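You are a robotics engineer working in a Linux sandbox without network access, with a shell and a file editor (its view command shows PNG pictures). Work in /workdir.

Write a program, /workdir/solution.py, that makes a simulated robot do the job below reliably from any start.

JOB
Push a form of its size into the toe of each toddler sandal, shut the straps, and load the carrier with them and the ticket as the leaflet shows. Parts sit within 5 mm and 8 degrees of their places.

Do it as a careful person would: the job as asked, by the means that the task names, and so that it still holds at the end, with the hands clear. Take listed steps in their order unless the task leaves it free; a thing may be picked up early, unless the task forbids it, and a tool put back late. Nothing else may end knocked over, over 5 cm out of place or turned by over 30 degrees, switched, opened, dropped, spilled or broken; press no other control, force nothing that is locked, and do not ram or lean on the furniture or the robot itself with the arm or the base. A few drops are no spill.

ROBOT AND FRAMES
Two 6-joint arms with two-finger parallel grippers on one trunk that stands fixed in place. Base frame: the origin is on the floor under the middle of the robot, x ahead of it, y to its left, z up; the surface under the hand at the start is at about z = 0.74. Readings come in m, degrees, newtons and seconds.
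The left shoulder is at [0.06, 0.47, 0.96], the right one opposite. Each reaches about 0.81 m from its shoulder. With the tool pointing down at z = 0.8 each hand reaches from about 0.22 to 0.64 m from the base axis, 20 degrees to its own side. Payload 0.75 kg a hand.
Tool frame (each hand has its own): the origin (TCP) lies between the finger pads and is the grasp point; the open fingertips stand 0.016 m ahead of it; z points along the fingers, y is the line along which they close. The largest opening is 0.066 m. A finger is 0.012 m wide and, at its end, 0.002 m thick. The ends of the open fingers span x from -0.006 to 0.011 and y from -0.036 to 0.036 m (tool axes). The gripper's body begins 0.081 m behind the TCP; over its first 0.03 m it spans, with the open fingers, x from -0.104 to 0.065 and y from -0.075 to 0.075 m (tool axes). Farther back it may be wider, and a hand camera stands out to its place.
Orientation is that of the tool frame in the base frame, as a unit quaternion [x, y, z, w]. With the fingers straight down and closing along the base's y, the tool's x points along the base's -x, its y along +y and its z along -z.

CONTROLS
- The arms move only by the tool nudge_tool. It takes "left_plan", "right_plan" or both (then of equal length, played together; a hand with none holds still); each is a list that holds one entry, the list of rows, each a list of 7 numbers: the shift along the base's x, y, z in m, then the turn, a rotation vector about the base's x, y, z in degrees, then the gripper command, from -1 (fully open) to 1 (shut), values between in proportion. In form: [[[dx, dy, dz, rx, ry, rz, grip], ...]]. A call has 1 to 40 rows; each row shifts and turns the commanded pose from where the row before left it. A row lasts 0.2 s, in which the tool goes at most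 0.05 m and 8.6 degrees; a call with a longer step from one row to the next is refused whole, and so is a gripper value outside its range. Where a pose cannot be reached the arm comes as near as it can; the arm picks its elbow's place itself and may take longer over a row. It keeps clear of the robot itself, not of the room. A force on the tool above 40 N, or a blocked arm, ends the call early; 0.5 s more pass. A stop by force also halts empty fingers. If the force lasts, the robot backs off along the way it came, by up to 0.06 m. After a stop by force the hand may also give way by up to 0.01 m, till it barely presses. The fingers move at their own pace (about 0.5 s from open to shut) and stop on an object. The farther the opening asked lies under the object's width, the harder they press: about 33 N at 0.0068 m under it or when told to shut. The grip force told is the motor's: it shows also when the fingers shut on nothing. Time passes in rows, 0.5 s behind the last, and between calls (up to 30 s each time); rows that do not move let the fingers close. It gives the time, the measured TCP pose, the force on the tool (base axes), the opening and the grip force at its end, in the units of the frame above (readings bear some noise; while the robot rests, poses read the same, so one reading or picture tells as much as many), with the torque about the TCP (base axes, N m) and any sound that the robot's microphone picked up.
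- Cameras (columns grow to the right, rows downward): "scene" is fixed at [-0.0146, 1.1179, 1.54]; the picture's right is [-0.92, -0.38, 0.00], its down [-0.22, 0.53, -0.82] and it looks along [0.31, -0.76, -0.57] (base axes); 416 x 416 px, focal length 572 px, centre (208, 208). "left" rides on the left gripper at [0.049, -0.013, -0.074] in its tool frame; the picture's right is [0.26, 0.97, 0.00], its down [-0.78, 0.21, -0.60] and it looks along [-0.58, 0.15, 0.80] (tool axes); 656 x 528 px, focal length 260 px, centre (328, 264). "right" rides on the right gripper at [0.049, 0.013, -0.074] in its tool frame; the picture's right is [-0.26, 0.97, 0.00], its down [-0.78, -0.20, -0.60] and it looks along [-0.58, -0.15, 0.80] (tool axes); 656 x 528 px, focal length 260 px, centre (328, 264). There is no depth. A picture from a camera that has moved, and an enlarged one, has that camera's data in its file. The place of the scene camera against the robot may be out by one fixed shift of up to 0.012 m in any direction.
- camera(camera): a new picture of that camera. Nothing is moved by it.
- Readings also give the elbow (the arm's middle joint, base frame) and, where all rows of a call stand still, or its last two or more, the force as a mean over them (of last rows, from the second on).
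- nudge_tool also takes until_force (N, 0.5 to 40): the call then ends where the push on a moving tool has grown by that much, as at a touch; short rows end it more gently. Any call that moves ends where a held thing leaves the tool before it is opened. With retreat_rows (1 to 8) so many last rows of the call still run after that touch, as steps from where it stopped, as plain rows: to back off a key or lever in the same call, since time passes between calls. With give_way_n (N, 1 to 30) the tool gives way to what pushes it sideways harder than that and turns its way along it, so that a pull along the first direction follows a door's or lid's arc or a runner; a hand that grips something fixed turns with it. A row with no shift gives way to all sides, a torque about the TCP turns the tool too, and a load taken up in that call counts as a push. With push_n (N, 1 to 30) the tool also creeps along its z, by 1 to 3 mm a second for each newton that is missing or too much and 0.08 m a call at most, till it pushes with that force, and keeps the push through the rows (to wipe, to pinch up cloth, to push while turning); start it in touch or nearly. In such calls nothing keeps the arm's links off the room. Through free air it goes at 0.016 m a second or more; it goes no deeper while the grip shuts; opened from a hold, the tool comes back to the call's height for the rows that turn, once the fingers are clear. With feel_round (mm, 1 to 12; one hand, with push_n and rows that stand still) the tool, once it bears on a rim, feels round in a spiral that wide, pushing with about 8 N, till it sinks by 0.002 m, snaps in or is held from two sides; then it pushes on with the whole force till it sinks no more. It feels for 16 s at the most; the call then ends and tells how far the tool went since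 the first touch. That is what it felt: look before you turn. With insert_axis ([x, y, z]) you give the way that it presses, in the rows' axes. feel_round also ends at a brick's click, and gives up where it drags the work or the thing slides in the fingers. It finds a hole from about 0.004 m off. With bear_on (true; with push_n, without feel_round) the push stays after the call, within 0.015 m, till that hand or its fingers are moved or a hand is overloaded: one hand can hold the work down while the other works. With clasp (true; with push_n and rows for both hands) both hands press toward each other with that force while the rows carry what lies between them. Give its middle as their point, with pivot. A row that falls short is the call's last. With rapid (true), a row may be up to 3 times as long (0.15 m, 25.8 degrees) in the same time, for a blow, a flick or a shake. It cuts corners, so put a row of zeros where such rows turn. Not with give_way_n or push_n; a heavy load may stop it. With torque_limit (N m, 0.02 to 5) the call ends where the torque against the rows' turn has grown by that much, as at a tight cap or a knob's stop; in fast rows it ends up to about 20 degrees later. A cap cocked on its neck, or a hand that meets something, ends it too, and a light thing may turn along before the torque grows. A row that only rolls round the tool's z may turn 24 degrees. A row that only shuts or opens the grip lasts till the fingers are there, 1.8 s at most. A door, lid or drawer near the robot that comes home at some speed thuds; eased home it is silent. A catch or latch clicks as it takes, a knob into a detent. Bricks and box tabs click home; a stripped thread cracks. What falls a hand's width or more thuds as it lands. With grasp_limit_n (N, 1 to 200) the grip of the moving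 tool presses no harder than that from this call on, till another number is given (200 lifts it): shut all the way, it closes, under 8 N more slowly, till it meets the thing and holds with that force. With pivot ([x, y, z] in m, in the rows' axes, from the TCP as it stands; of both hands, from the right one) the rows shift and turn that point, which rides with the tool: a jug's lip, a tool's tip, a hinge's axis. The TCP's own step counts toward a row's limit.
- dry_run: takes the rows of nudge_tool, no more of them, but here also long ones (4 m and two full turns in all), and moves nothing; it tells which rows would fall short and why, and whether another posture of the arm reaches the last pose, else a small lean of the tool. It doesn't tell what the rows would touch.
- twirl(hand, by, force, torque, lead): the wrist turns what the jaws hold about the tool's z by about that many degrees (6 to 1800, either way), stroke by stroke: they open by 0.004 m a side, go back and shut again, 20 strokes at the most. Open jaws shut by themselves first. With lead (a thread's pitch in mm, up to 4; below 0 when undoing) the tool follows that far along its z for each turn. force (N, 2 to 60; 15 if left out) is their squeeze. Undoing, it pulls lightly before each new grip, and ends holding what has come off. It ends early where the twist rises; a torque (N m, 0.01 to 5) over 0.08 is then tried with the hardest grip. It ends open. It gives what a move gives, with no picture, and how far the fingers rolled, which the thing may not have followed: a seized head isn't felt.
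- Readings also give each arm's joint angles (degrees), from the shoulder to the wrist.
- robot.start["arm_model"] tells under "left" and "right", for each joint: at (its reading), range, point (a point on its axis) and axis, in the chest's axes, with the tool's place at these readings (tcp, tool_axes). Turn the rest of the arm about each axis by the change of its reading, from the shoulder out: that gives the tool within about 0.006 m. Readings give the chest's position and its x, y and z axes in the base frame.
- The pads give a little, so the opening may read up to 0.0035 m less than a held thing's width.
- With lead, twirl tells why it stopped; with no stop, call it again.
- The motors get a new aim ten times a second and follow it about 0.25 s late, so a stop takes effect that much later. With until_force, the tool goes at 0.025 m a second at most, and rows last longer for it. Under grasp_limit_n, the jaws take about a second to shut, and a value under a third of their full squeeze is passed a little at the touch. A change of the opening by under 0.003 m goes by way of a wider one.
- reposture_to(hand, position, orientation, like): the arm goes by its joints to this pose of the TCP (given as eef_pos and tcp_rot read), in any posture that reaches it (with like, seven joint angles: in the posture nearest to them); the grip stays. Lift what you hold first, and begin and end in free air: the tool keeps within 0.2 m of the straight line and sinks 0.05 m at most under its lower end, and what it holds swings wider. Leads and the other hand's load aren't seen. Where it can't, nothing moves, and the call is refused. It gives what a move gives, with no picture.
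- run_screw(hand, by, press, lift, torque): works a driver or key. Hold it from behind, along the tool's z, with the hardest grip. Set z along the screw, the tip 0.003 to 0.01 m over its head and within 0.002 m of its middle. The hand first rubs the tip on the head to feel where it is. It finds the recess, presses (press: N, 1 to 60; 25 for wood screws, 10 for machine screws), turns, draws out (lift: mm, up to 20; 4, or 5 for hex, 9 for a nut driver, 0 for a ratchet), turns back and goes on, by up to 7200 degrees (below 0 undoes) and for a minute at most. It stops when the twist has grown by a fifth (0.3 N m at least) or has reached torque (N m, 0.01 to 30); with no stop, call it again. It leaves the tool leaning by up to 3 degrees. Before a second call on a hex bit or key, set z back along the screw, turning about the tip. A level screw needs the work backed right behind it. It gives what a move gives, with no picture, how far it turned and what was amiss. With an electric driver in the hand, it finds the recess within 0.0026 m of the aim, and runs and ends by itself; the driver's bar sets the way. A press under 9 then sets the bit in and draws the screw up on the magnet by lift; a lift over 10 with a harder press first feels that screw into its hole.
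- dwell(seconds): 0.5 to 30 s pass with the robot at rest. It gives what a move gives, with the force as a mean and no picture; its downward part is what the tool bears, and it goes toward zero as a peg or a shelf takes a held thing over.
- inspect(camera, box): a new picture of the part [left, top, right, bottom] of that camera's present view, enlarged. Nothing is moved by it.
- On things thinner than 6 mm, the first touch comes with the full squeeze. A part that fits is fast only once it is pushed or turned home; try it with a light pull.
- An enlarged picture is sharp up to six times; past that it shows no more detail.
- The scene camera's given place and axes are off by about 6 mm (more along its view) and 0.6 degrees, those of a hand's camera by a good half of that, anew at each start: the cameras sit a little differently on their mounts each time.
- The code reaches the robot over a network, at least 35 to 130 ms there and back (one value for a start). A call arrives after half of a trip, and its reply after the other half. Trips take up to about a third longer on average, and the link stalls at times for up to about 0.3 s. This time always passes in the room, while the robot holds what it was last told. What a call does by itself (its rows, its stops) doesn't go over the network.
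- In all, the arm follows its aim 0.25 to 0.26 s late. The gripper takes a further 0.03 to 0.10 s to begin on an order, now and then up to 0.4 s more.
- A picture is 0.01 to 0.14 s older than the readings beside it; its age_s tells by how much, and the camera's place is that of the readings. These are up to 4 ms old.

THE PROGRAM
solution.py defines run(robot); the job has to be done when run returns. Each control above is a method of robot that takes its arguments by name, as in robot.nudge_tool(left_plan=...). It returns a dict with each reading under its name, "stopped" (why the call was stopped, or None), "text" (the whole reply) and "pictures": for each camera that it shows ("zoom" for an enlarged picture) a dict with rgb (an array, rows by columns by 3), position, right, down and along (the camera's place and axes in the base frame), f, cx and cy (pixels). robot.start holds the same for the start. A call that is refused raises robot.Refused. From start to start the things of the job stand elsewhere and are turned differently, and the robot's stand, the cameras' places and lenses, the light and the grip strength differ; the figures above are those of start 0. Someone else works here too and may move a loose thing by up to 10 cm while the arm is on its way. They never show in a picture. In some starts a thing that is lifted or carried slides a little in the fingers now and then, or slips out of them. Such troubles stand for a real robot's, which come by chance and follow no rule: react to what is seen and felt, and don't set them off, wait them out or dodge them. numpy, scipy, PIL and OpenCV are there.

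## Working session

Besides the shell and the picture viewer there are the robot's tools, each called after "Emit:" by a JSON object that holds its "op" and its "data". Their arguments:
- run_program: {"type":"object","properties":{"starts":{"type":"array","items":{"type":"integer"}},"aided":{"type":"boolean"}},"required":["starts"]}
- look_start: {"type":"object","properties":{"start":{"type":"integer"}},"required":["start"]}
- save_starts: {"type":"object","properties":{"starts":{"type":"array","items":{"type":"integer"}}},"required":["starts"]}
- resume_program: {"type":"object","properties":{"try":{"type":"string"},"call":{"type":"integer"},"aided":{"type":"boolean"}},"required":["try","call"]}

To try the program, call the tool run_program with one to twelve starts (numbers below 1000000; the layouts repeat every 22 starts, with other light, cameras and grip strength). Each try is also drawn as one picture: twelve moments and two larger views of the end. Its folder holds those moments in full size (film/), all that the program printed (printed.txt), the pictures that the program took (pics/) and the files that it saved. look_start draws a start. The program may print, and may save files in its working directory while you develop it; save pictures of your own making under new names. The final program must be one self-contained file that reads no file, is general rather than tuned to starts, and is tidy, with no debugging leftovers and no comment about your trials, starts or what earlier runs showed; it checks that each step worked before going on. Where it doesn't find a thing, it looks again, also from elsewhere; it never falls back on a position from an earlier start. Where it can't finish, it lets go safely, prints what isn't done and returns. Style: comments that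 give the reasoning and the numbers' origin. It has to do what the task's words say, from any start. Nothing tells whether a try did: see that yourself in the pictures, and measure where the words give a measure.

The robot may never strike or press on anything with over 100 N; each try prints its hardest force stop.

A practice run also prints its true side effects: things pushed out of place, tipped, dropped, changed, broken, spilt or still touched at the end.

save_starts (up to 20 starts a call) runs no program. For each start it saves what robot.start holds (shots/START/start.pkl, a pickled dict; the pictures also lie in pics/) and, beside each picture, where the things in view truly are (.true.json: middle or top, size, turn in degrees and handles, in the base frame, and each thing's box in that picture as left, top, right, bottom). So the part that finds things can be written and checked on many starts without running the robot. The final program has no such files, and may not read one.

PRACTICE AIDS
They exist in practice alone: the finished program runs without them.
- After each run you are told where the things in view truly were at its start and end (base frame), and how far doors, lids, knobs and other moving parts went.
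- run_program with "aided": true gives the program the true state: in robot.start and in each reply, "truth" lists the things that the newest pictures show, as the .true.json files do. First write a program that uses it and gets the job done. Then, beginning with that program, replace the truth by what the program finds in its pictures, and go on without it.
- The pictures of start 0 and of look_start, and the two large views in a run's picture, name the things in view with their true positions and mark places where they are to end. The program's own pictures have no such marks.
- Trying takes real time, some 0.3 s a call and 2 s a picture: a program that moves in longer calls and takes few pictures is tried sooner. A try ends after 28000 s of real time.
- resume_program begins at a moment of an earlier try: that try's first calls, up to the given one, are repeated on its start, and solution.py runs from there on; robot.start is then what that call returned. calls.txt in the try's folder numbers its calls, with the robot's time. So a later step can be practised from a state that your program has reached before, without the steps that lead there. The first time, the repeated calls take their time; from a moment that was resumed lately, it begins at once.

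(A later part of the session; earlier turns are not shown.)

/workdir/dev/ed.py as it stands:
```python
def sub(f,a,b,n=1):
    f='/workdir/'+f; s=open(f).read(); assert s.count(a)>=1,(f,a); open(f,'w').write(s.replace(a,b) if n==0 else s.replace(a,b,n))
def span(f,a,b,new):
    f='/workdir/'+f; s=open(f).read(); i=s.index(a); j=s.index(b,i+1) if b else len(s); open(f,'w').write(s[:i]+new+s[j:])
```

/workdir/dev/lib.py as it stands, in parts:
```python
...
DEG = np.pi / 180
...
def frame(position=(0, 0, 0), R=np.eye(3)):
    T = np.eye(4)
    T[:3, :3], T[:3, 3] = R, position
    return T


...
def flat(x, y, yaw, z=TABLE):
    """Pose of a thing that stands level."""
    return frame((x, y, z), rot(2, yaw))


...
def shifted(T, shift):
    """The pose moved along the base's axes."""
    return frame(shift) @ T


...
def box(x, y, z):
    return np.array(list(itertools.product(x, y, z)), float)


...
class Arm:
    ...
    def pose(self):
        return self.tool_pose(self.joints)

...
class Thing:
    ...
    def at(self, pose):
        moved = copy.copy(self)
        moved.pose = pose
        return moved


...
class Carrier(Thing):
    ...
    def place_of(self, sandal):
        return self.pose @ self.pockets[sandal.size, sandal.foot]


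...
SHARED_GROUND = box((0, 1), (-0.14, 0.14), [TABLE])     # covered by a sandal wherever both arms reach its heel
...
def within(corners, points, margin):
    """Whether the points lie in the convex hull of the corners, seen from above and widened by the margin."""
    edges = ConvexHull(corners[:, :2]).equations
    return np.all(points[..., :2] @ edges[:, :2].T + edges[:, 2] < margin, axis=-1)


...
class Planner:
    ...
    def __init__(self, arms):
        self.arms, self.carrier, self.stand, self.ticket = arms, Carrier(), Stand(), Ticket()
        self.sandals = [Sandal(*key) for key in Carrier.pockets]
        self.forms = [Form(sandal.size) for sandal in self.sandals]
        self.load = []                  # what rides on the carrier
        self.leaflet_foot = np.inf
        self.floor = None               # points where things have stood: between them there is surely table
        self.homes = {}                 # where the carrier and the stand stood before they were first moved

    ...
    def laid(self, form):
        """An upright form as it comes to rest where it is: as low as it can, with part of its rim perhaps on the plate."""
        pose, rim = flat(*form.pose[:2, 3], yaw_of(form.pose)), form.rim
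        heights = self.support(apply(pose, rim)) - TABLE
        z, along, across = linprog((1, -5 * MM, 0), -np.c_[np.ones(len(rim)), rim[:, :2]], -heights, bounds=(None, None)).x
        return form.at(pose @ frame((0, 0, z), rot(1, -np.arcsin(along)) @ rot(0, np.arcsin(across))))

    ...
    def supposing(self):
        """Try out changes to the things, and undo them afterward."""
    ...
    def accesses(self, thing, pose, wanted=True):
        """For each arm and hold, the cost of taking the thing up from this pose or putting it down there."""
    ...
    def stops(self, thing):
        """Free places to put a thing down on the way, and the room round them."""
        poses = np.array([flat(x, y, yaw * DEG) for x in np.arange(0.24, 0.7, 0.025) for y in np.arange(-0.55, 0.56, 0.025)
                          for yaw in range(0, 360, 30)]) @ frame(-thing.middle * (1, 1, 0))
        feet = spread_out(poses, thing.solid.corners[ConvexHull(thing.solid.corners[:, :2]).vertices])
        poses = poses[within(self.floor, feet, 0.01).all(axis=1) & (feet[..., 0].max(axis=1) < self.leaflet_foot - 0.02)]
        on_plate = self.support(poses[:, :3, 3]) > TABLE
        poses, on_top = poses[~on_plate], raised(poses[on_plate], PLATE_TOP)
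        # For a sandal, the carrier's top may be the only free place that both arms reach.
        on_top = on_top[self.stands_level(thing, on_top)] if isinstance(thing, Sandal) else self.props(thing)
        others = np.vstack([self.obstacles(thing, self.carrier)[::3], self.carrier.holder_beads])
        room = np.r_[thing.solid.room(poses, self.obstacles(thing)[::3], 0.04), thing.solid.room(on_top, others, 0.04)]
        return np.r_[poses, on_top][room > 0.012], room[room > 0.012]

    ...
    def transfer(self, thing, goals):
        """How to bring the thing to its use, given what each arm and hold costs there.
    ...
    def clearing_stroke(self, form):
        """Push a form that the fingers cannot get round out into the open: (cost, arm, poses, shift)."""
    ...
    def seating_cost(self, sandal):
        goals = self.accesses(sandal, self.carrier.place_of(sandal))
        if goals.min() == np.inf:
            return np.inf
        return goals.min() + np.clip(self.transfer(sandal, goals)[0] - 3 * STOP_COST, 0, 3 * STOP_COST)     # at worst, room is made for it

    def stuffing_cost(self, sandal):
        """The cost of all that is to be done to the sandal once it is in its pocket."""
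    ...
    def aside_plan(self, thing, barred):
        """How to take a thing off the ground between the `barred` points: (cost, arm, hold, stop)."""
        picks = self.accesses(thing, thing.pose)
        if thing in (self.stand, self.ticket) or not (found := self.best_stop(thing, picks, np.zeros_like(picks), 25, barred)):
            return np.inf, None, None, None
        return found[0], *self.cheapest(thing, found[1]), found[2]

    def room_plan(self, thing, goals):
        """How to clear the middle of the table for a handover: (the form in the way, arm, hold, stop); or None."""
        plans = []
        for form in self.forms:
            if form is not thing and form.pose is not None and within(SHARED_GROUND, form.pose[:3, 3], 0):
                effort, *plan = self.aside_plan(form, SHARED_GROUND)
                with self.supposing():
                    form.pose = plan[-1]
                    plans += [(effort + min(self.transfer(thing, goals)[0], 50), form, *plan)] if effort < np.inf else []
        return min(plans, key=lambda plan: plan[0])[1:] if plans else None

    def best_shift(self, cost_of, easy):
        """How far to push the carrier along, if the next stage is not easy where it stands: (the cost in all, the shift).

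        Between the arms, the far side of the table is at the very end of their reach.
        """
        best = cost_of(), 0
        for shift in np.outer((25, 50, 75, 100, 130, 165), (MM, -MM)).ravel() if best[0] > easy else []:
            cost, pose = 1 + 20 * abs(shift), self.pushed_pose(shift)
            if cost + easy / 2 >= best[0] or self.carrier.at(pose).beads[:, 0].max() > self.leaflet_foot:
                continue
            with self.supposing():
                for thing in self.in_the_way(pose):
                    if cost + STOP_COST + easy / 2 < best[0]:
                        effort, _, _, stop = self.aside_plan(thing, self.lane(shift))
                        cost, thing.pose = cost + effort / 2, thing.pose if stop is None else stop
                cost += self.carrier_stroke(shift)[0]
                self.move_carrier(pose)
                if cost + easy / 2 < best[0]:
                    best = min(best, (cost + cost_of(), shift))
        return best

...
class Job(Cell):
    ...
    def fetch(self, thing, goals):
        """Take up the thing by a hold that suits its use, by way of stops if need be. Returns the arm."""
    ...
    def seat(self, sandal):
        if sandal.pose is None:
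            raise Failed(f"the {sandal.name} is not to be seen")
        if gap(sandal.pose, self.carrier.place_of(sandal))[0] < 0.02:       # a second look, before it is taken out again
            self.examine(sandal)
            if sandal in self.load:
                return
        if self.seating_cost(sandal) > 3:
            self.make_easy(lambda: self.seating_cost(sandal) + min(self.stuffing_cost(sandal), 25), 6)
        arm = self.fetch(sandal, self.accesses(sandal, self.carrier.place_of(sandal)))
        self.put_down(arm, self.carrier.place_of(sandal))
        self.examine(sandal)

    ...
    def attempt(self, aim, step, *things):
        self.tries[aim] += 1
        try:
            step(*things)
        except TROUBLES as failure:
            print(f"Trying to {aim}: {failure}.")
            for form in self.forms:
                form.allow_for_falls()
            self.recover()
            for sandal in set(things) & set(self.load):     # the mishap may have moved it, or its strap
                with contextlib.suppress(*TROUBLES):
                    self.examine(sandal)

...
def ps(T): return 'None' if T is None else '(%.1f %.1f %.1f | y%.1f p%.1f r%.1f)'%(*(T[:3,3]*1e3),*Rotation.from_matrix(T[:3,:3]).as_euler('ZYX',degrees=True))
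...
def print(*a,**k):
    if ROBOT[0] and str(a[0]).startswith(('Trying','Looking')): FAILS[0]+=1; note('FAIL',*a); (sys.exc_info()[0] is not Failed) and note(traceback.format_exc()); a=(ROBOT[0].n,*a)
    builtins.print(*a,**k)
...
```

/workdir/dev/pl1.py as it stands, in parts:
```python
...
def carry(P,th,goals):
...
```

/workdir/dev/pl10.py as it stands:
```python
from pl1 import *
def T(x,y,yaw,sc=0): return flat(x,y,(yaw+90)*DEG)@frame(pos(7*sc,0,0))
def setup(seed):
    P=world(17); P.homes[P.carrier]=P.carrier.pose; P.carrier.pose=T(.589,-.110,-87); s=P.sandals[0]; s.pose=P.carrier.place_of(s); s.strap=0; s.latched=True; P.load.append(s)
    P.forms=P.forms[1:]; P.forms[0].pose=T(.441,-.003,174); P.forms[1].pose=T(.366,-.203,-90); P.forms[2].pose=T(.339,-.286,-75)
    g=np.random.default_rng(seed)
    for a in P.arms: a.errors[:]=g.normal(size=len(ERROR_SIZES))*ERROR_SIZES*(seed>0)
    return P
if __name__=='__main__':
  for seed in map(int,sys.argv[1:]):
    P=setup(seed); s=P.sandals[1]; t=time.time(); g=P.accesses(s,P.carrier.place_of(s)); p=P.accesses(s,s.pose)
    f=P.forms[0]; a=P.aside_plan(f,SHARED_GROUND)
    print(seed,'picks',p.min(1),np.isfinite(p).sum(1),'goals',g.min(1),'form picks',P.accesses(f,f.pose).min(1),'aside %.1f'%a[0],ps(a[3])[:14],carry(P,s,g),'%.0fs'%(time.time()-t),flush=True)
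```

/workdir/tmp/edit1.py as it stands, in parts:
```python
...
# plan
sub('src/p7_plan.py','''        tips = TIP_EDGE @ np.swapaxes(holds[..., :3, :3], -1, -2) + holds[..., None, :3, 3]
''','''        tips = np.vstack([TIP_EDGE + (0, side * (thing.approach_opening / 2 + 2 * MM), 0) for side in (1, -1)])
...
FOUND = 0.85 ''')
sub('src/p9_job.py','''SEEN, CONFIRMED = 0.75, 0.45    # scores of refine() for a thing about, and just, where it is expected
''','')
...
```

View /workdir/runs/067_start259/film.png

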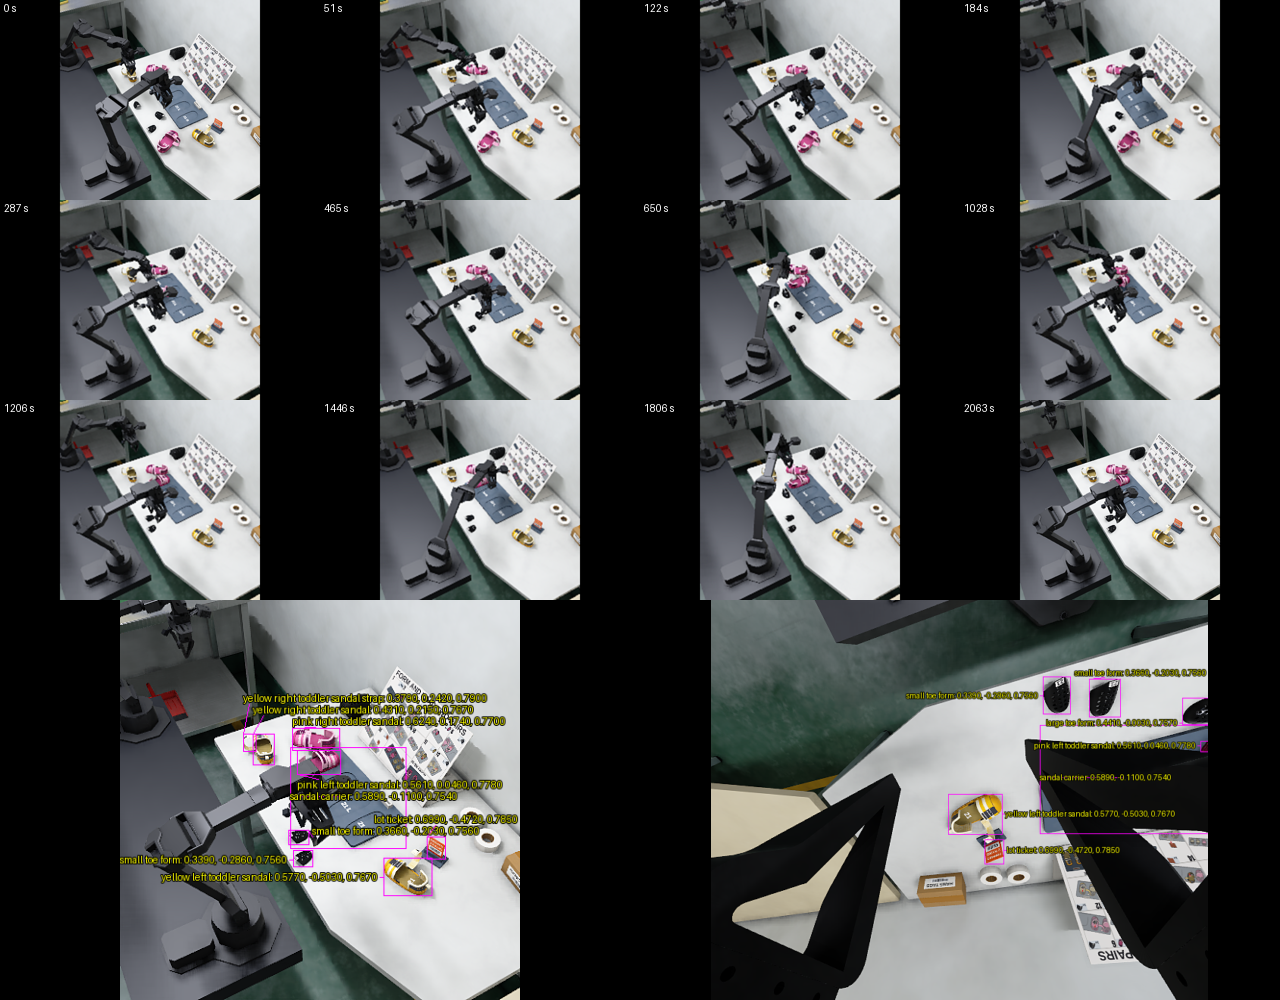

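```bash
cd /workdir && export OMP_NUM_THREADS=1 && python3 - <<'E'
import sys; sys.path.insert(0,'dev')
from ed import *
span('src/p7_plan.py','    def room_plan(','    def best_shift(','''    def forms_between(self):
        return [form for form in self.forms if form.pose is not None and within(SHARED_GROUND, form.pose[:3, 3], 0)]

    def room_plan(self, thing, goals):
        """How to clear the middle of the table for a handover: (the form in the way, arm, hold, stop); or None."""
        plans = []
        for form in self.forms_between():
            effort, *plan = self.aside_plan(form, SHARED_GROUND)
            if form is not thing and effort < np.inf:
                with self.supposing():
                    form.pose = plan[-1]
                    plans.append((effort + min(self.transfer(thing, goals)[0], 50), form, *plan))
        return min(plans, key=lambda plan: plan[0])[1:] if plans else None

''')
sub('src/p7_plan.py','''        poses = np.array([flat(x, y, yaw * DEG) for x in np.arange(0.24, 0.7, 0.025) for y in np.arange(-0.55, 0.56, 0.025)
                          for yaw in range(0, 360, 30)]) @ frame(-thing.middle * (1, 1, 0))
''','''        grid = box(np.arange(0.24, 0.7, 0.025), np.arange(-0.55, 0.56, 0.025), np.arange(0, 360, 30) * DEG)
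        grid += self.mishaps * np.array([0.38, 0.62, 0.45]) % 1 * (0.025, 0.025, 30 * DEG)      # after each mishap, other places
        poses = np.array([flat(*place) for place in grid]) @ frame(-thing.middle * (1, 1, 0))
''')
sub('src/p7_plan.py','''        self.homes = {} ''','''        self.mishaps = 0
        self.homes = {} ''')
sub('src/p9_job.py','''            print(f"Trying to {aim}: {failure}.")
''','''            print(f"Trying to {aim}: {failure}.")
            self.mishaps += 1
''')
sub('src/p9_job.py','''        arm = self.fetch(sandal, self.accesses(sandal, self.carrier.place_of(sandal)))
''','''        goals = self.accesses(sandal, self.carrier.place_of(sandal))
        wedged = [form for form in self.forms_between() if self.accesses(form, form.pose).min() > 8]
        if wedged and self.transfer(sandal, goals)[0] == np.inf and any(map(self.clear, wedged)):
            return
        arm = self.fetch(sandal, goals)
''')
E
grep -n "^def box" -A4 src/p1_geometry.py; cat src/p*.py dev/devlib.py > dev/lib.py; cat > dev/pl11.py <<'E'
from pl10 import *
for seed in map(int,sys.argv[1:]):
    P=setup(seed); s=P.sandals[1]; t=time.time(); g=P.accesses(s,P.carrier.place_of(s)); f=P.forms[0]; f.pose=shifted(f.pose,(-.002*(seed%2),-.012,0)); out=[]
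    for P.mishaps in range(4): out.append('%.1f'%P.transfer(s,g)[0])
    P.mishaps=0; c,arm,way,d=P.clearing_stroke(f); line='%d %s clear %.1f'%(seed,out,c)
    if arm: f.pose=P.laid(f.at(shifted(f.pose,d))).pose; line+=' to '+ps(f.pose)[:14]
    print(line,carry(P,s,g),'%.0fs'%(time.time()-t),flush=True)
E
cd dev; timeout 100 python3 pl11.py 0 1 & timeout 100 python3 pl11.py 2 3; wait
```

```text
144:def box(x, y, z):
145-    return np.array(list(itertools.product(x, y, z)), float)
2 ['7.6', '8.3', 'inf', '7.7'] clear 2.0 to (428.8 12.4 74  l7.6>(0.39 -0.10) r0.3 7s
0 ['7.6', '8.9', 'inf', '7.8'] clear 2.0 to (428.8 12.4 74  l7.6>(0.39 -0.10) r0.3 8s
3 ['7.8', '9.5', 'inf', '8.1'] clear 1.9 to (426.8 12.4 74  l7.8>(0.39 -0.10) r0.3 8s
1 ['7.5', '8.8', 'inf', '7.7'] clear 1.8 to (426.8 12.4 74  l7.5>(0.39 -0.10) r0.3 7s
```

```bash
cd /workdir && cat src/p*.py > solution.py && python3 -m py_compile solution.py && python3 - <<'E'
import ast,re,collections
s=open('solution.py').read(); t=ast.parse(s); words=collections.Counter(re.findall(r'\w+',s))
names=[n.name for n in ast.walk(t) if isinstance(n,(ast.FunctionDef,ast.ClassDef))]+[x.id for n in t.body if isinstance(n,ast.Assign) for x in ast.walk(n) if isinstance(x,ast.Name) and isinstance(x.ctx,ast.Store)]+[a.asname or a.name for n in t.body if isinstance(n,(ast.Import,ast.ImportFrom)) for a in n.names]
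print('unused',[n for n in names if words[n]<2]); print('longest',max(map(len,s.split('\n'))),'lines',s.count('\n'))
E
grep -n -i "trial\|earlier\|layout\|debug\|open(\|pickle\|truth\|start [0-9]\|runs\b\|todo" solution.py; sed -n 1,34p solution.py; rm -rf tmp/src_068; cp -r src tmp/src_068
```

```text
unused []
longest 142 lines 2719
173:# The robot keeps its hands off its own platform; dry runs put that limit at x = 0.172 and z = 0.84.
import collections
import contextlib
import copy
import functools
import itertools

import cv2
import numpy as np
from scipy.interpolate import CubicSpline
from scipy.optimize import least_squares, linear_sum_assignment, linprog
from scipy.spatial import ConvexHull
from scipy.spatial.transform import Rotation

DEG = np.pi / 180
MM = 0.001
TABLE = 0.74


class Failed(Exception):
    """A step did not work out; the message says which."""


# ---------------------------------------------------------------- geometry

def rot(axis, angle):
    """Rotation about the x (0), y (1) or z (2) axis."""
    c, s = np.cos(angle), np.sin(angle)
    i, j = (axis + 1) % 3, (axis + 2) % 3
    R = np.eye(3)
    R[i, i], R[i, j], R[j, i], R[j, j] = c, -s, s, c
    return R


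def exp_rot(vector):
```

```bash
cd /workdir && python3 - <<'E'
f='src/p1_geometry.py'; s=open(f).read()
open(f,'w').write('''"""Form and load two pairs of toddler sandals.

Both arms are first calibrated on the carrier's outline, and all things are found with the hands' cameras.
Then each sandal in turn is seated in its pocket, gets a form pushed into its toe and has its strap shut;
last, the ticket goes into its holder. Each step is checked by a look, and planned anew if it has not worked.
"""
'''+s)
E
cat src/p*.py > solution.py && python3 -m py_compile solution.py && rm -rf tmp/src_068 && cp -r src tmp/src_068 && md5sum solution.py
```

```text
805f57368041fa664cd7306b3ba29892  solution.py
```

Emit:
{"op": "run_program", "data": {"starts": [281,303,270,271,274,277,265,275,284,273]}}

```text
start 281: the program ran to its end; ended at 1586 s after 564 calls; force stops 0; side effects: none; picture: runs/068_start281/film.png
truly, at the start (base frame, m): sandal carrier middle [0.599, -0.161, 0.754], turned -90.0 degrees; pink left toddler sandal middle [0.371, -0.422, 0.77], turned -63.0 degrees; large toe form middle [0.39, 0.063, 0.757], turned 147.0 degrees; pink right toddler sandal middle [0.624, 0.173, 0.77], turned 50.0 degrees; large toe form middle [0.434, -0.217, 0.757], turned 20.0 degrees; yellow left toddler sandal middle [0.576, -0.504, 0.767], turned 19.0 degrees; small toe form middle [0.342, -0.066, 0.756], turned -4.0 degrees; yellow right toddler sandal middle [0.431, 0.215, 0.767], turned -14.0 degrees; small toe form middle [0.339, -0.286, 0.756], turned -75.0 degrees; lot ticket middle [0.699, -0.472, 0.785], turned -70.0 degrees; pink left toddler sandal strap middle [0.413, -0.472, 0.797], turned to 95.1 degrees (shut 0.0, open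 125.0); yellow right toddler sandal strap middle [0.379, 0.242, 0.79], turned to 95.1 degrees (shut 0.0, open 125.0); pink right toddler sandal strap middle [0.572, 0.134, 0.796], turned to 95.1 degrees (shut 0.0, open 125.0)
truly, at the end (base frame, m): sandal carrier middle [0.585, -0.112, 0.754], turned -94.0 degrees; pink left toddler sandal middle [0.58, 0.046, 0.778], turned -93.0 degrees; large toe form middle [0.627, 0.044, 0.779], turned -96.0 degrees; pink right toddler sandal middle [0.571, -0.066, 0.778], turned -94.0 degrees; large toe form middle [0.618, -0.068, 0.779], turned -93.0 degrees; yellow left toddler sandal middle [0.557, -0.166, 0.775], turned -96.0 degrees; small toe form middle [0.598, -0.17, 0.775], turned -94.0 degrees; yellow right toddler sandal middle [0.549, -0.267, 0.775], turned -94.0 degrees; small toe form middle [0.591, -0.27, 0.775], turned -92.0 degrees; lot ticket middle [0.669, -0.226, 0.791], turned -94.0 degrees
truly, parts that move: pink left toddler sandal strap turns from 0 (shut) to 125 (open) degrees: 95.1 at the start, -0 to 97.8 on the way, -0 at the end; yellow right toddler sandal strap turns from 0 (shut) to 125 (open) degrees: 95.1 at the start, -0 to 95.9 on the way, -0 at the end; pink right toddler sandal strap turns from 0 (shut) to 125 (open) degrees: 95.1 at the start, -0 to 96.3 on the way, -0 at the end; yellow left toddler sandal strap turns from 0 (shut) to 125 (open) degrees: 95.1 at the start, -0 to 97 on the way, -0 at the end
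The carrier is loaded.

start 303: the program ran to its end; ended at 1760 s after 614 calls; force stops 0; side effects: none; picture: runs/068_start303/film.png
truly, at the start (base frame, m): sandal carrier middle [0.599, -0.161, 0.754], turned -90.0 degrees; pink left toddler sandal middle [0.371, -0.422, 0.77], turned -63.0 degrees; large toe form middle [0.39, 0.063, 0.757], turned 147.0 degrees; pink right toddler sandal middle [0.624, 0.173, 0.77], turned 50.0 degrees; large toe form middle [0.434, -0.217, 0.757], turned 20.0 degrees; yellow left toddler sandal middle [0.576, -0.504, 0.767], turned 19.0 degrees; small toe form middle [0.342, -0.066, 0.756], turned -4.0 degrees; yellow right toddler sandal middle [0.431, 0.215, 0.767], turned -14.0 degrees; small toe form middle [0.339, -0.286, 0.756], turned -75.0 degrees; lot ticket middle [0.699, -0.472, 0.785], turned -70.0 degrees; pink left toddler sandal strap middle [0.413, -0.472, 0.797], turned to 95.1 degrees (shut 0.0, open 125.0); yellow right toddler sandal strap middle [0.379, 0.242, 0.79], turned to 95.1 degrees (shut 0.0, open 125.0); pink right toddler sandal strap middle [0.572, 0.134, 0.796], turned to 95.1 degrees (shut 0.0, open 125.0); yellow left toddler sandal strap middle [0.626, -0.472, 0.791], turned to 95.1 degrees (shut 0.0, open 125.0)
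truly, at the end (base frame, m): sandal carrier middle [0.593, -0.14, 0.754], turned -86.0 degrees; pink left toddler sandal middle [0.564, 0.018, 0.778], turned -85.0 degrees; pink right toddler sandal middle [0.572, -0.096, 0.778], turned -87.0 degrees; large toe form middle [0.619, -0.093, 0.779], turned -87.0 degrees; yellow left toddler sandal middle [0.572, -0.197, 0.775], turned -88.0 degrees; small toe form middle [0.614, -0.196, 0.775], turned -85.0 degrees; yellow right toddler sandal middle [0.578, -0.299, 0.775], turned -86.0 degrees; small toe form middle [0.619, -0.295, 0.775], turned -86.0 degrees; lot ticket middle [0.689, -0.242, 0.79], turned -86.0 degrees
truly, parts that move: pink left toddler sandal strap turns from 0 (shut) to 125 (open) degrees: 95.1 at the start, -0 to 98.6 on the way, -0 at the end; yellow right toddler sandal strap turns from 0 (shut) to 125 (open) degrees: 95.1 at the start, -0 to 97.1 on the way, -0 at the end; pink right toddler sandal strap turns from 0 (shut) to 125 (open) degrees: 95.1 at the start, -0 to 97.4 on the way, -0 at the end; yellow left toddler sandal strap turns from 0 (shut) to 125 (open) degrees: 95.1 at the start, -0 to 95.9 on the way, -0 at the end
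Trying to put a form into the sandal 24 L: the form 24 lies badly in the fingers.
The carrier is loaded.

start 270: the program ran to its end; ended at 1614 s after 557 calls; force stops 0; side effects: none; picture: runs/068_start270/film.png
truly, at the start (base frame, m): sandal carrier middle [0.531, -0.095, 0.754], turned -88.0 degrees; pink left toddler sandal middle [0.321, -0.478, 0.77], turned 19.0 degrees; large toe form middle [0.337, 0.14, 0.757], turned 180.0 degrees; pink right toddler sandal middle [0.577, 0.229, 0.77], turned -84.0 degrees; large toe form middle [0.327, -0.126, 0.757], turned 30.0 degrees; yellow left toddler sandal middle [0.509, -0.411, 0.767], turned 8.0 degrees; small toe form middle [0.327, 0.007, 0.756], turned 102.0 degrees; yellow right toddler sandal middle [0.376, 0.281, 0.767], turned -28.0 degrees; small toe form middle [0.349, -0.291, 0.756], turned -139.0 degrees; lot ticket middle [0.616, -0.46, 0.785], turned -54.0 degrees; yellow right toddler sandal strap middle [0.333, 0.32, 0.79], turned to 95.1 degrees (shut 0.0, open 125.0); pink left toddler sandal strap middle [0.376, -0.442, 0.797], turned to 95.1 degrees (shut 0.0, open 125.0); pink right toddler sandal strap middle [0.585, 0.294, 0.796], turned to 95.1 degrees (shut 0.0, open 125.0); yellow left toddler sandal strap middle [0.563, -0.389, 0.791], turned to 95.1 degrees (shut 0.0, open 125.0)
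truly, at the end (base frame, m): sandal carrier middle [0.535, -0.095, 0.754], turned -87.0 degrees; pink left toddler sandal middle [0.509, 0.062, 0.778], turned -87.0 degrees; large toe form middle [0.562, -0.048, 0.779], turned -86.0 degrees; pink right toddler sandal middle [0.515, -0.049, 0.778], turned -87.0 degrees; large toe form middle [0.556, 0.064, 0.779], turned -89.0 degrees; yellow left toddler sandal middle [0.512, -0.153, 0.775], turned -87.0 degrees; small toe form middle [0.561, -0.251, 0.775], turned -89.0 degrees; yellow right toddler sandal middle [0.518, -0.254, 0.775], turned -88.0 degrees; small toe form middle [0.554, -0.15, 0.775], turned -87.0 degrees; lot ticket middle [0.632, -0.198, 0.791], turned -87.0 degrees; yellow right toddler sandal strap middle [0.532, -0.255, 0.79], turned to -0.0 degrees (shut 0.0, open 125.0)
truly, parts that move: yellow right toddler sandal strap turns from 0 (shut) to 125 (open) degrees: 95.1 at the start, -0 to 96.2 on the way, -0 at the end; pink left toddler sandal strap turns from 0 (shut) to 125 (open) degrees: 95.1 at the start, -0 to 97.6 on the way, -0 at the end; pink right toddler sandal strap turns from 0 (shut) to 125 (open) degrees: 95.1 at the start, -0 to 96.3 on the way, -0 at the end; yellow left toddler sandal strap turns from 0 (shut) to 125 (open) degrees: 95.1 at the start, -0 to 99.7 on the way, -0 at the end
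The carrier is loaded.

start 271: the program ran to its end; ended at 1839 s after 622 calls; force stops 0; side effects: none; picture: runs/068_start271/film.png
truly, at the start (base frame, m): sandal carrier middle [0.535, 0.038, 0.754], turned -96.0 degrees; pink left toddler sandal middle [0.349, -0.32, 0.77], turned 149.0 degrees; large toe form middle [0.338, 0.247, 0.757], turned -103.0 degrees; pink right toddler sandal middle [0.488, 0.417, 0.77], turned -98.0 degrees; large toe form middle [0.325, 0.03, 0.757], turned -4.0 degrees; yellow left toddler sandal middle [0.538, -0.27, 0.767], turned 116.0 degrees; small toe form middle [0.308, 0.152, 0.756], turned -121.0 degrees; yellow right toddler sandal middle [0.319, 0.426, 0.767], turned 160.0 degrees; small toe form middle [0.322, -0.092, 0.756], turned 106.0 degrees; lot ticket middle [0.699, -0.248, 0.785], turned -100.0 degrees; yellow right toddler sandal strap middle [0.367, 0.393, 0.79], turned to 95.1 degrees (shut 0.0, open 125.0); pink right toddler sandal strap middle [0.511, 0.477, 0.796], turned to 95.1 degrees (shut 0.0, open 125.0); pink left toddler sandal strap middle [0.287, -0.301, 0.797], turned to 95.1 degrees (shut 0.0, open 125.0); yellow left toddler sandal strap middle [0.501, -0.225, 0.791], turned to 95.1 degrees (shut 0.0, open 125.0)
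truly, at the end (base frame, m): sandal carrier middle [0.537, 0.037, 0.754], turned -96.0 degrees; pink left toddler sandal middle [0.535, 0.195, 0.778], turned -96.0 degrees; large toe form middle [0.571, 0.08, 0.779], turned -97.0 degrees; pink right toddler sandal middle [0.524, 0.085, 0.778], turned -96.0 degrees; yellow left toddler sandal middle [0.504, -0.016, 0.775], turned -95.0 degrees; small toe form middle [0.538, -0.118, 0.775], turned -96.0 degrees; yellow right toddler sandal middle [0.496, -0.116, 0.775], turned -97.0 degrees; small toe form middle [0.545, -0.018, 0.775], turned -93.0 degrees; lot ticket middle [0.616, -0.079, 0.79], turned -96.0 degrees
truly, parts that move: yellow right toddler sandal strap turns from 0 (shut) to 125 (open) degrees: 95.1 at the start, -0 to 96.1 on the way, -0 at the end; pink right toddler sandal strap turns from 0 (shut) to 125 (open) degrees: 95.1 at the start, -0 to 95.3 on the way, -0 at the end; pink left toddler sandal strap turns from 0 (shut) to 125 (open) degrees: 95.1 at the start, -0 to 98.1 on the way, -0 at the end; yellow left toddler sandal strap turns from 0 (shut) to 125 (open) degrees: 95.1 at the start, -0 to 111.6 on the way, -0 at the end
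Trying to seat the sandal 24 L: something is in the way of the left hand.
The carrier is loaded.

start 274: the program ran to its end; ended at 1788 s after 597 calls; force stops 0; side effects: none; picture: runs/068_start274/film.png
truly, at the start (base frame, m): sandal carrier middle [0.511, 0.13, 0.754], turned -90.0 degrees; pink left toddler sandal middle [0.379, -0.233, 0.77], turned -31.0 degrees; large toe form middle [0.345, 0.327, 0.757], turned 169.0 degrees; pink right toddler sandal middle [0.538, 0.462, 0.77], turned 79.0 degrees; large toe form middle [0.308, 0.059, 0.757], turned 0.0 degrees; yellow left toddler sandal middle [0.526, -0.249, 0.767], turned 6.0 degrees; small toe form middle [0.326, 0.166, 0.756], turned -53.0 degrees; yellow right toddler sandal middle [0.324, 0.512, 0.767], turned -121.0 degrees; small toe form middle [0.289, -0.051, 0.756], turned 23.0 degrees; lot ticket middle [0.649, -0.228, 0.785], turned -109.0 degrees; pink left toddler sandal strap middle [0.442, -0.252, 0.797], turned to 95.1 degrees (shut 0.0, open 125.0); pink right toddler sandal strap middle [0.511, 0.403, 0.796], turned to 95.1 degrees (shut 0.0, open 125.0); yellow left toddler sandal strap middle [0.581, -0.23, 0.791], turned to 95.1 degrees (shut 0.0, open 125.0); yellow right toddler sandal strap middle [0.365, 0.554, 0.79], turned to 95.1 degrees (shut 0.0, open 125.0); ticket stand middle [0.649, -0.228, 0.752], turned -109.0 degrees
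truly, at the end (base frame, m): sandal carrier middle [0.515, 0.129, 0.754], turned -90.0 degrees; pink left toddler sandal middle [0.497, 0.286, 0.778], turned -90.0 degrees; large toe form middle [0.544, 0.175, 0.779], turned -87.0 degrees; pink right toddler sandal middle [0.498, 0.175, 0.778], turned -90.0 degrees; yellow left toddler sandal middle [0.49, 0.071, 0.775], turned -89.0 degrees; small toe form middle [0.532, -0.029, 0.775], turned -90.0 degrees; yellow right toddler sandal middle [0.49, -0.03, 0.775], turned -90.0 degrees; small toe form middle [0.531, 0.072, 0.775], turned -90.0 degrees; lot ticket middle [0.605, 0.022, 0.79], turned -90.0 degrees; pink left toddler sandal strap middle [0.512, 0.289, 0.795], turned to -0.0 degrees (shut 0.0, open 125.0)
truly, parts that move: pink left toddler sandal strap turns from 0 (shut) to 125 (open) degrees: 95.1 at the start, -0 to 96.4 on the way, -0 at the end; pink right toddler sandal strap turns from 0 (shut) to 125 (open) degrees: 95.1 at the start, -0 to 95.4 on the way, -0 at the end; yellow left toddler sandal strap turns from 0 (shut) to 125 (open) degrees: 95.1 at the start, -0 to 96.2 on the way, -0 at the end; yellow right toddler sandal strap turns from 0 (shut) to 125 (open) degrees: 95.1 at the start, -0 to 95.8 on the way, -0 at the end
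The carrier is loaded.

start 277: the program ran to its end; ended at 1761 s after 601 calls; force stops 0; side effects: none; picture: runs/068_start277/film.png
truly, at the start (base frame, m): sandal carrier middle [0.52, 0.017, 0.754], turned -88.0 degrees; pink left toddler sandal middle [0.368, -0.416, 0.77], turned -124.0 degrees; large toe form middle [0.321, 0.242, 0.757], turned -51.0 degrees; pink right toddler sandal middle [0.548, 0.344, 0.77], turned 140.0 degrees; large toe form middle [0.315, 0.006, 0.757], turned -35.0 degrees; yellow left toddler sandal middle [0.554, -0.373, 0.767], turned -173.0 degrees; small toe form middle [0.326, 0.124, 0.756], turned -54.0 degrees; yellow right toddler sandal middle [0.368, 0.413, 0.767], turned -31.0 degrees; small toe form middle [0.353, -0.142, 0.756], turned -83.0 degrees; lot ticket middle [0.731, -0.297, 0.785], turned -53.0 degrees; pink right toddler sandal strap middle [0.587, 0.291, 0.796], turned to 95.1 degrees (shut 0.0, open 125.0); yellow right toddler sandal strap middle [0.327, 0.454, 0.79], turned to 95.1 degrees (shut 0.0, open 125.0)
truly, at the end (base frame, m): sandal carrier middle [0.523, 0.019, 0.754], turned -88.0 degrees; pink left toddler sandal middle [0.5, 0.175, 0.778], turned -89.0 degrees; large toe form middle [0.551, 0.066, 0.779], turned -88.0 degrees; pink right toddler sandal middle [0.505, 0.064, 0.778], turned -87.0 degrees; large toe form middle [0.547, 0.177, 0.779], turned -92.0 degrees; yellow left toddler sandal middle [0.501, -0.04, 0.775], turned -88.0 degrees; small toe form middle [0.546, -0.141, 0.775], turned -84.0 degrees; yellow right toddler sandal middle [0.505, -0.141, 0.775], turned -88.0 degrees; small toe form middle [0.543, -0.039, 0.775], turned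 -91.0 degrees; lot ticket middle [0.617, -0.085, 0.79], turned -88.0 degrees
truly, parts that move: pink right toddler sandal strap turns from 0 (shut) to 125 (open) degrees: 95.1 at the start, -0 to 95.6 on the way, -0 at the end; yellow right toddler sandal strap turns from 0 (shut) to 125 (open) degrees: 95.1 at the start, -0 to 96.5 on the way, -0 at the end; pink left toddler sandal strap turns from 0 (shut) to 125 (open) degrees: 95.1 at the start, -0 to 96.6 on the way, -0 at the end; yellow left toddler sandal strap turns from 0 (shut) to 125 (open) degrees: 95.1 at the start, -0 to 96.7 on the way, -0 at the end
The carrier is loaded.

start 265: the program ran to its end; ended at 1956 s after 681 calls; force stops 0; side effects: none; picture: runs/068_start265/film.png
truly, at the start (base frame, m): sandal carrier middle [0.585, 0.023, 0.754], turned -87.0 degrees; pink left toddler sandal middle [0.402, -0.355, 0.77], turned 178.0 degrees; large toe form middle [0.403, 0.188, 0.757], turned -93.0 degrees; pink right toddler sandal middle [0.556, 0.408, 0.77], turned 1.0 degrees; large toe form middle [0.385, -0.057, 0.757], turned 81.0 degrees; yellow left toddler sandal middle [0.63, -0.315, 0.767], turned -8.0 degrees; small toe form middle [0.345, 0.065, 0.756], turned -115.0 degrees; yellow right toddler sandal middle [0.363, 0.376, 0.767], turned -111.0 degrees; small toe form middle [0.4, -0.165, 0.756], turned 86.0 degrees; lot ticket middle [0.737, -0.292, 0.785], turned -85.0 degrees; pink left toddler sandal strap middle [0.338, -0.368, 0.797], turned to 95.1 degrees (shut 0.0, open 125.0); yellow right toddler sandal strap middle [0.396, 0.424, 0.79], turned to 95.1 degrees (shut 0.0, open 125.0); pink right toddler sandal strap middle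 [0.493, 0.422, 0.796], turned to 95.1 degrees (shut 0.0, open 125.0)
truly, at the end (base frame, m): sandal carrier middle [0.563, 0.023, 0.754], turned -92.0 degrees; pink left toddler sandal middle [0.552, 0.18, 0.778], turned -91.0 degrees; large toe form middle [0.595, 0.064, 0.779], turned -89.0 degrees; pink right toddler sandal middle [0.548, 0.068, 0.778], turned -92.0 degrees; large toe form middle [0.598, 0.18, 0.779], turned -95.0 degrees; yellow left toddler sandal middle [0.536, -0.035, 0.775], turned -91.0 degrees; small toe form middle [0.574, -0.139, 0.775], turned -89.0 degrees; yellow right toddler sandal middle [0.533, -0.135, 0.775], turned -92.0 degrees; small toe form middle [0.578, -0.036, 0.775], turned -95.0 degrees; lot ticket middle [0.652, -0.089, 0.79], turned -92.0 degrees
truly, parts that move: pink left toddler sandal strap turns from 0 (shut) to 125 (open) degrees: 95.1 at the start, -0 to 97.9 on the way, -0 at the end; yellow right toddler sandal strap turns from 0 (shut) to 125 (open) degrees: 95.1 at the start, -0 to 96.2 on the way, -0 at the end; pink right toddler sandal strap turns from 0 (shut) to 125 (open) degrees: 95.1 at the start, -0 to 95.9 on the way, -0 at the end; yellow left toddler sandal strap turns from 0 (shut) to 125 (open) degrees: 95 at the start, -0 to 97.3 on the way, -0 at the end
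The carrier is loaded.

start 275: the program ran to its end; ended at 1900 s after 629 calls; force stops 0; side effects: none; picture: runs/068_start275/film.png
truly, at the start (base frame, m): sandal carrier middle [0.555, -0.009, 0.754], turned -95.0 degrees; pink left toddler sandal middle [0.464, -0.516, 0.77], turned 2.0 degrees; large toe form middle [0.33, 0.113, 0.757], turned -161.0 degrees; pink right toddler sandal middle [0.555, 0.345, 0.77], turned -69.0 degrees; large toe form middle [0.358, -0.172, 0.757], turned -137.0 degrees; yellow left toddler sandal middle [0.557, -0.32, 0.767], turned -61.0 degrees; small toe form middle [0.314, -0.028, 0.756], turned -16.0 degrees; yellow right toddler sandal middle [0.328, 0.304, 0.767], turned 136.0 degrees; small toe form middle [0.326, -0.328, 0.756], turned 130.0 degrees; lot ticket middle [0.697, -0.396, 0.785], turned -65.0 degrees; yellow right toddler sandal strap middle [0.359, 0.254, 0.79], turned to 95.1 degrees (shut 0.0, open 125.0); yellow left toddler sandal strap middle [0.596, -0.363, 0.791], turned to 95.1 degrees (shut 0.0, open 125.0); pink left toddler sandal strap middle [0.527, -0.499, 0.797], turned to 95.1 degrees (shut 0.0, open 125.0); pink right toddler sandal strap middle [0.547, 0.41, 0.796], turned to 95.1 degrees (shut 0.0, open 125.0)
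truly, at the end (base frame, m): sandal carrier middle [0.536, -0.005, 0.754], turned -92.0 degrees; pink left toddler sandal middle [0.525, 0.152, 0.778], turned -91.0 degrees; large toe form middle [0.566, 0.039, 0.779], turned -95.0 degrees; pink right toddler sandal middle [0.52, 0.042, 0.778], turned -93.0 degrees; large toe form middle [0.572, 0.151, 0.779], turned -93.0 degrees; yellow left toddler sandal middle [0.507, -0.061, 0.775], turned -91.0 degrees; small toe form middle [0.549, -0.061, 0.775], turned -92.0 degrees; yellow right toddler sandal middle [0.505, -0.162, 0.775], turned -92.0 degrees; small toe form middle [0.547, -0.164, 0.775], turned -87.0 degrees; lot ticket middle [0.622, -0.116, 0.79], turned -92.0 degrees
truly, parts that move: yellow right toddler sandal strap turns from 0 (shut) to 125 (open) degrees: 95.1 at the start, -0 to 95.7 on the way, -0 at the end; yellow left toddler sandal strap turns from 0 (shut) to 125 (open) degrees: 95.1 at the start, -0 to 99 on the way, -0 at the end; pink left toddler sandal strap turns from 0 (shut) to 125 (open) degrees: 95.1 at the start, -0 to 97.1 on the way, -0 at the end; pink right toddler sandal strap turns from 0 (shut) to 125 (open) degrees: 95.1 at the start, -0 to 95.4 on the way, -0 at the end
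Trying to seat the sandal 21 L: the sandal 21 L is not where it was.
The carrier is loaded.

start 284: the program ran to its end; ended at 3994 s after 884 calls; force stops 0; side effects: none; picture: runs/068_start284/film.png
truly, at the start (base frame, m): sandal carrier middle [0.462, 0.02, 0.754], turned 91.0 degrees; pink left toddler sandal middle [0.307, -0.331, 0.77], turned -13.0 degrees; large toe form middle [0.281, 0.313, 0.757], turned 17.0 degrees; pink right toddler sandal middle [0.445, 0.305, 0.77], turned -103.0 degrees; large toe form middle [0.283, 0.04, 0.757], turned 103.0 degrees; yellow left toddler sandal middle [0.571, -0.292, 0.767], turned -171.0 degrees; small toe form middle [0.286, 0.152, 0.756], turned 144.0 degrees; yellow right toddler sandal middle [0.364, 0.457, 0.767], turned 87.0 degrees; small toe form middle [0.274, -0.098, 0.756], turned 16.0 degrees; lot ticket middle [0.685, -0.209, 0.785], turned -102.0 degrees; pink right toddler sandal strap middle [0.474, 0.364, 0.796], turned to 95.1 degrees (shut 0.0, open 125.0); yellow right toddler sandal strap middle [0.347, 0.401, 0.79], turned to 95.1 degrees (shut 0.0, open 125.0); pink left toddler sandal strap middle [0.373, -0.331, 0.797], turned to 95.1 degrees (shut 0.0, open 125.0); yellow left toddler sandal strap middle [0.517, -0.314, 0.791], turned to 95.1 degrees (shut 0.0, open 125.0); ticket stand middle [0.685, -0.209, 0.752], turned -102.0 degrees
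truly, at the end (base frame, m): sandal carrier middle [0.461, 0.166, 0.754], turned 90.0 degrees; pink left toddler sandal middle [0.479, 0.006, 0.778], turned 90.0 degrees; large toe form middle [0.287, 0.324, 0.749], turned -159.0 degrees; pink right toddler sandal middle [0.482, 0.119, 0.778], turned 91.0 degrees; large toe form middle [0.432, 0.008, 0.779], turned 93.0 degrees; yellow left toddler sandal middle [0.571, -0.292, 0.767], turned -171.0 degrees; small toe form middle [0.286, 0.152, 0.756], turned 144.0 degrees; yellow right toddler sandal middle [0.361, 0.453, 0.767], turned 98.0 degrees; small toe form middle [0.274, -0.098, 0.756], turned 16.0 degrees; lot ticket middle [0.685, -0.209, 0.785], turned -102.0 degrees; yellow right toddler sandal strap middle [0.355, 0.4, 0.794], turned to 85.3 degrees (shut 0.0, open 125.0); yellow left toddler sandal strap middle [0.517, -0.314, 0.791], turned to 95.1 degrees (shut 0.0, open 125.0)
truly, parts that move: pink right toddler sandal strap turns from 0 (shut) to 125 (open) degrees: 95.1 at the start, 95.1 to 96.2 on the way, 96.2 at the end; yellow right toddler sandal strap turns from 0 (shut) to 125 (open) degrees: 95.1 at the start, 48.9 to 95.1 on the way, 85.3 at the end; pink left toddler sandal strap turns from 0 (shut) to 125 (open) degrees: 95.1 at the start, -0 to 98.1 on the way, -0 at the end; yellow left toddler sandal strap turns from 0 (shut) to 125 (open) degrees: 95.1 at the start, 95.1 to 95.1 on the way, 95.1 at the end
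Trying to put a form into the sandal 24 L: the left arm was stopped: stopped in row 6 (left hand): the held thing left the tool; the commanded pose is now the measured one.
Trying to put a form into the sandal 24 R: the left arm was stopped: stopped in row 16 (left hand): the held thing left the tool; the commanded pose is now the measured one.
Not done: put a form into the sandal 24 R; seat the sandal 21 L; seat the sandal 21 R; put the ticket into its holder; push the carrier back; check the load.

start 273: the program ran to its end; ended at 1737 s after 611 calls; force stops 0; side effects: none; picture: runs/068_start273/film.png
truly, at the start (base frame, m): sandal carrier middle [0.556, -0.055, 0.754], turned -87.0 degrees; pink left toddler sandal middle [0.373, -0.481, 0.77], turned -42.0 degrees; large toe form middle [0.374, 0.09, 0.757], turned -148.0 degrees; pink right toddler sandal middle [0.626, 0.307, 0.77], turned -84.0 degrees; large toe form middle [0.337, -0.127, 0.757], turned -91.0 degrees; yellow left toddler sandal middle [0.571, -0.416, 0.767], turned 128.0 degrees; small toe form middle [0.315, -0.011, 0.756], turned 9.0 degrees; yellow right toddler sandal middle [0.407, 0.248, 0.767], turned -118.0 degrees; small toe form middle [0.333, -0.215, 0.756], turned -10.0 degrees; lot ticket middle [0.744, -0.322, 0.785], turned -123.0 degrees; yellow left toddler sandal strap middle [0.525, -0.38, 0.791], turned to 95.1 degrees (shut 0.0, open 125.0); yellow right toddler sandal strap middle [0.445, 0.292, 0.79], turned to 95.1 degrees (shut 0.0, open 125.0); pink left toddler sandal strap middle [0.43, -0.513, 0.797], turned to 95.1 degrees (shut 0.0, open 125.0); ticket stand middle [0.744, -0.322, 0.752], turned -123.0 degrees
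truly, at the end (base frame, m): sandal carrier middle [0.559, -0.057, 0.754], turned -87.0 degrees; pink left toddler sandal middle [0.533, 0.099, 0.778], turned -85.0 degrees; large toe form middle [0.579, 0.104, 0.779], turned -88.0 degrees; pink right toddler sandal middle [0.539, -0.013, 0.778], turned -87.0 degrees; large toe form middle [0.586, -0.009, 0.779], turned -84.0 degrees; yellow left toddler sandal middle [0.537, -0.114, 0.775], turned -88.0 degrees; small toe form middle [0.584, -0.211, 0.775], turned -87.0 degrees; yellow right toddler sandal middle [0.543, -0.217, 0.775], turned -86.0 degrees; small toe form middle [0.579, -0.113, 0.775], turned -87.0 degrees; lot ticket middle [0.655, -0.159, 0.79], turned -87.0 degrees
truly, parts that move: yellow left toddler sandal strap turns from 0 (shut) to 125 (open) degrees: 95.1 at the start, -0 to 124.2 on the way, -0 at the end; yellow right toddler sandal strap turns from 0 (shut) to 125 (open) degrees: 95.1 at the start, -0 to 96.5 on the way, -0 at the end; pink left toddler sandal strap turns from 0 (shut) to 125 (open) degrees: 95.1 at the start, -0 to 97.2 on the way, -0 at the end; pink right toddler sandal strap turns from 0 (shut) to 125 (open) degrees: 95.1 at the start, -0 to 95.9 on the way, -0 at the end
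The carrier is loaded.
```

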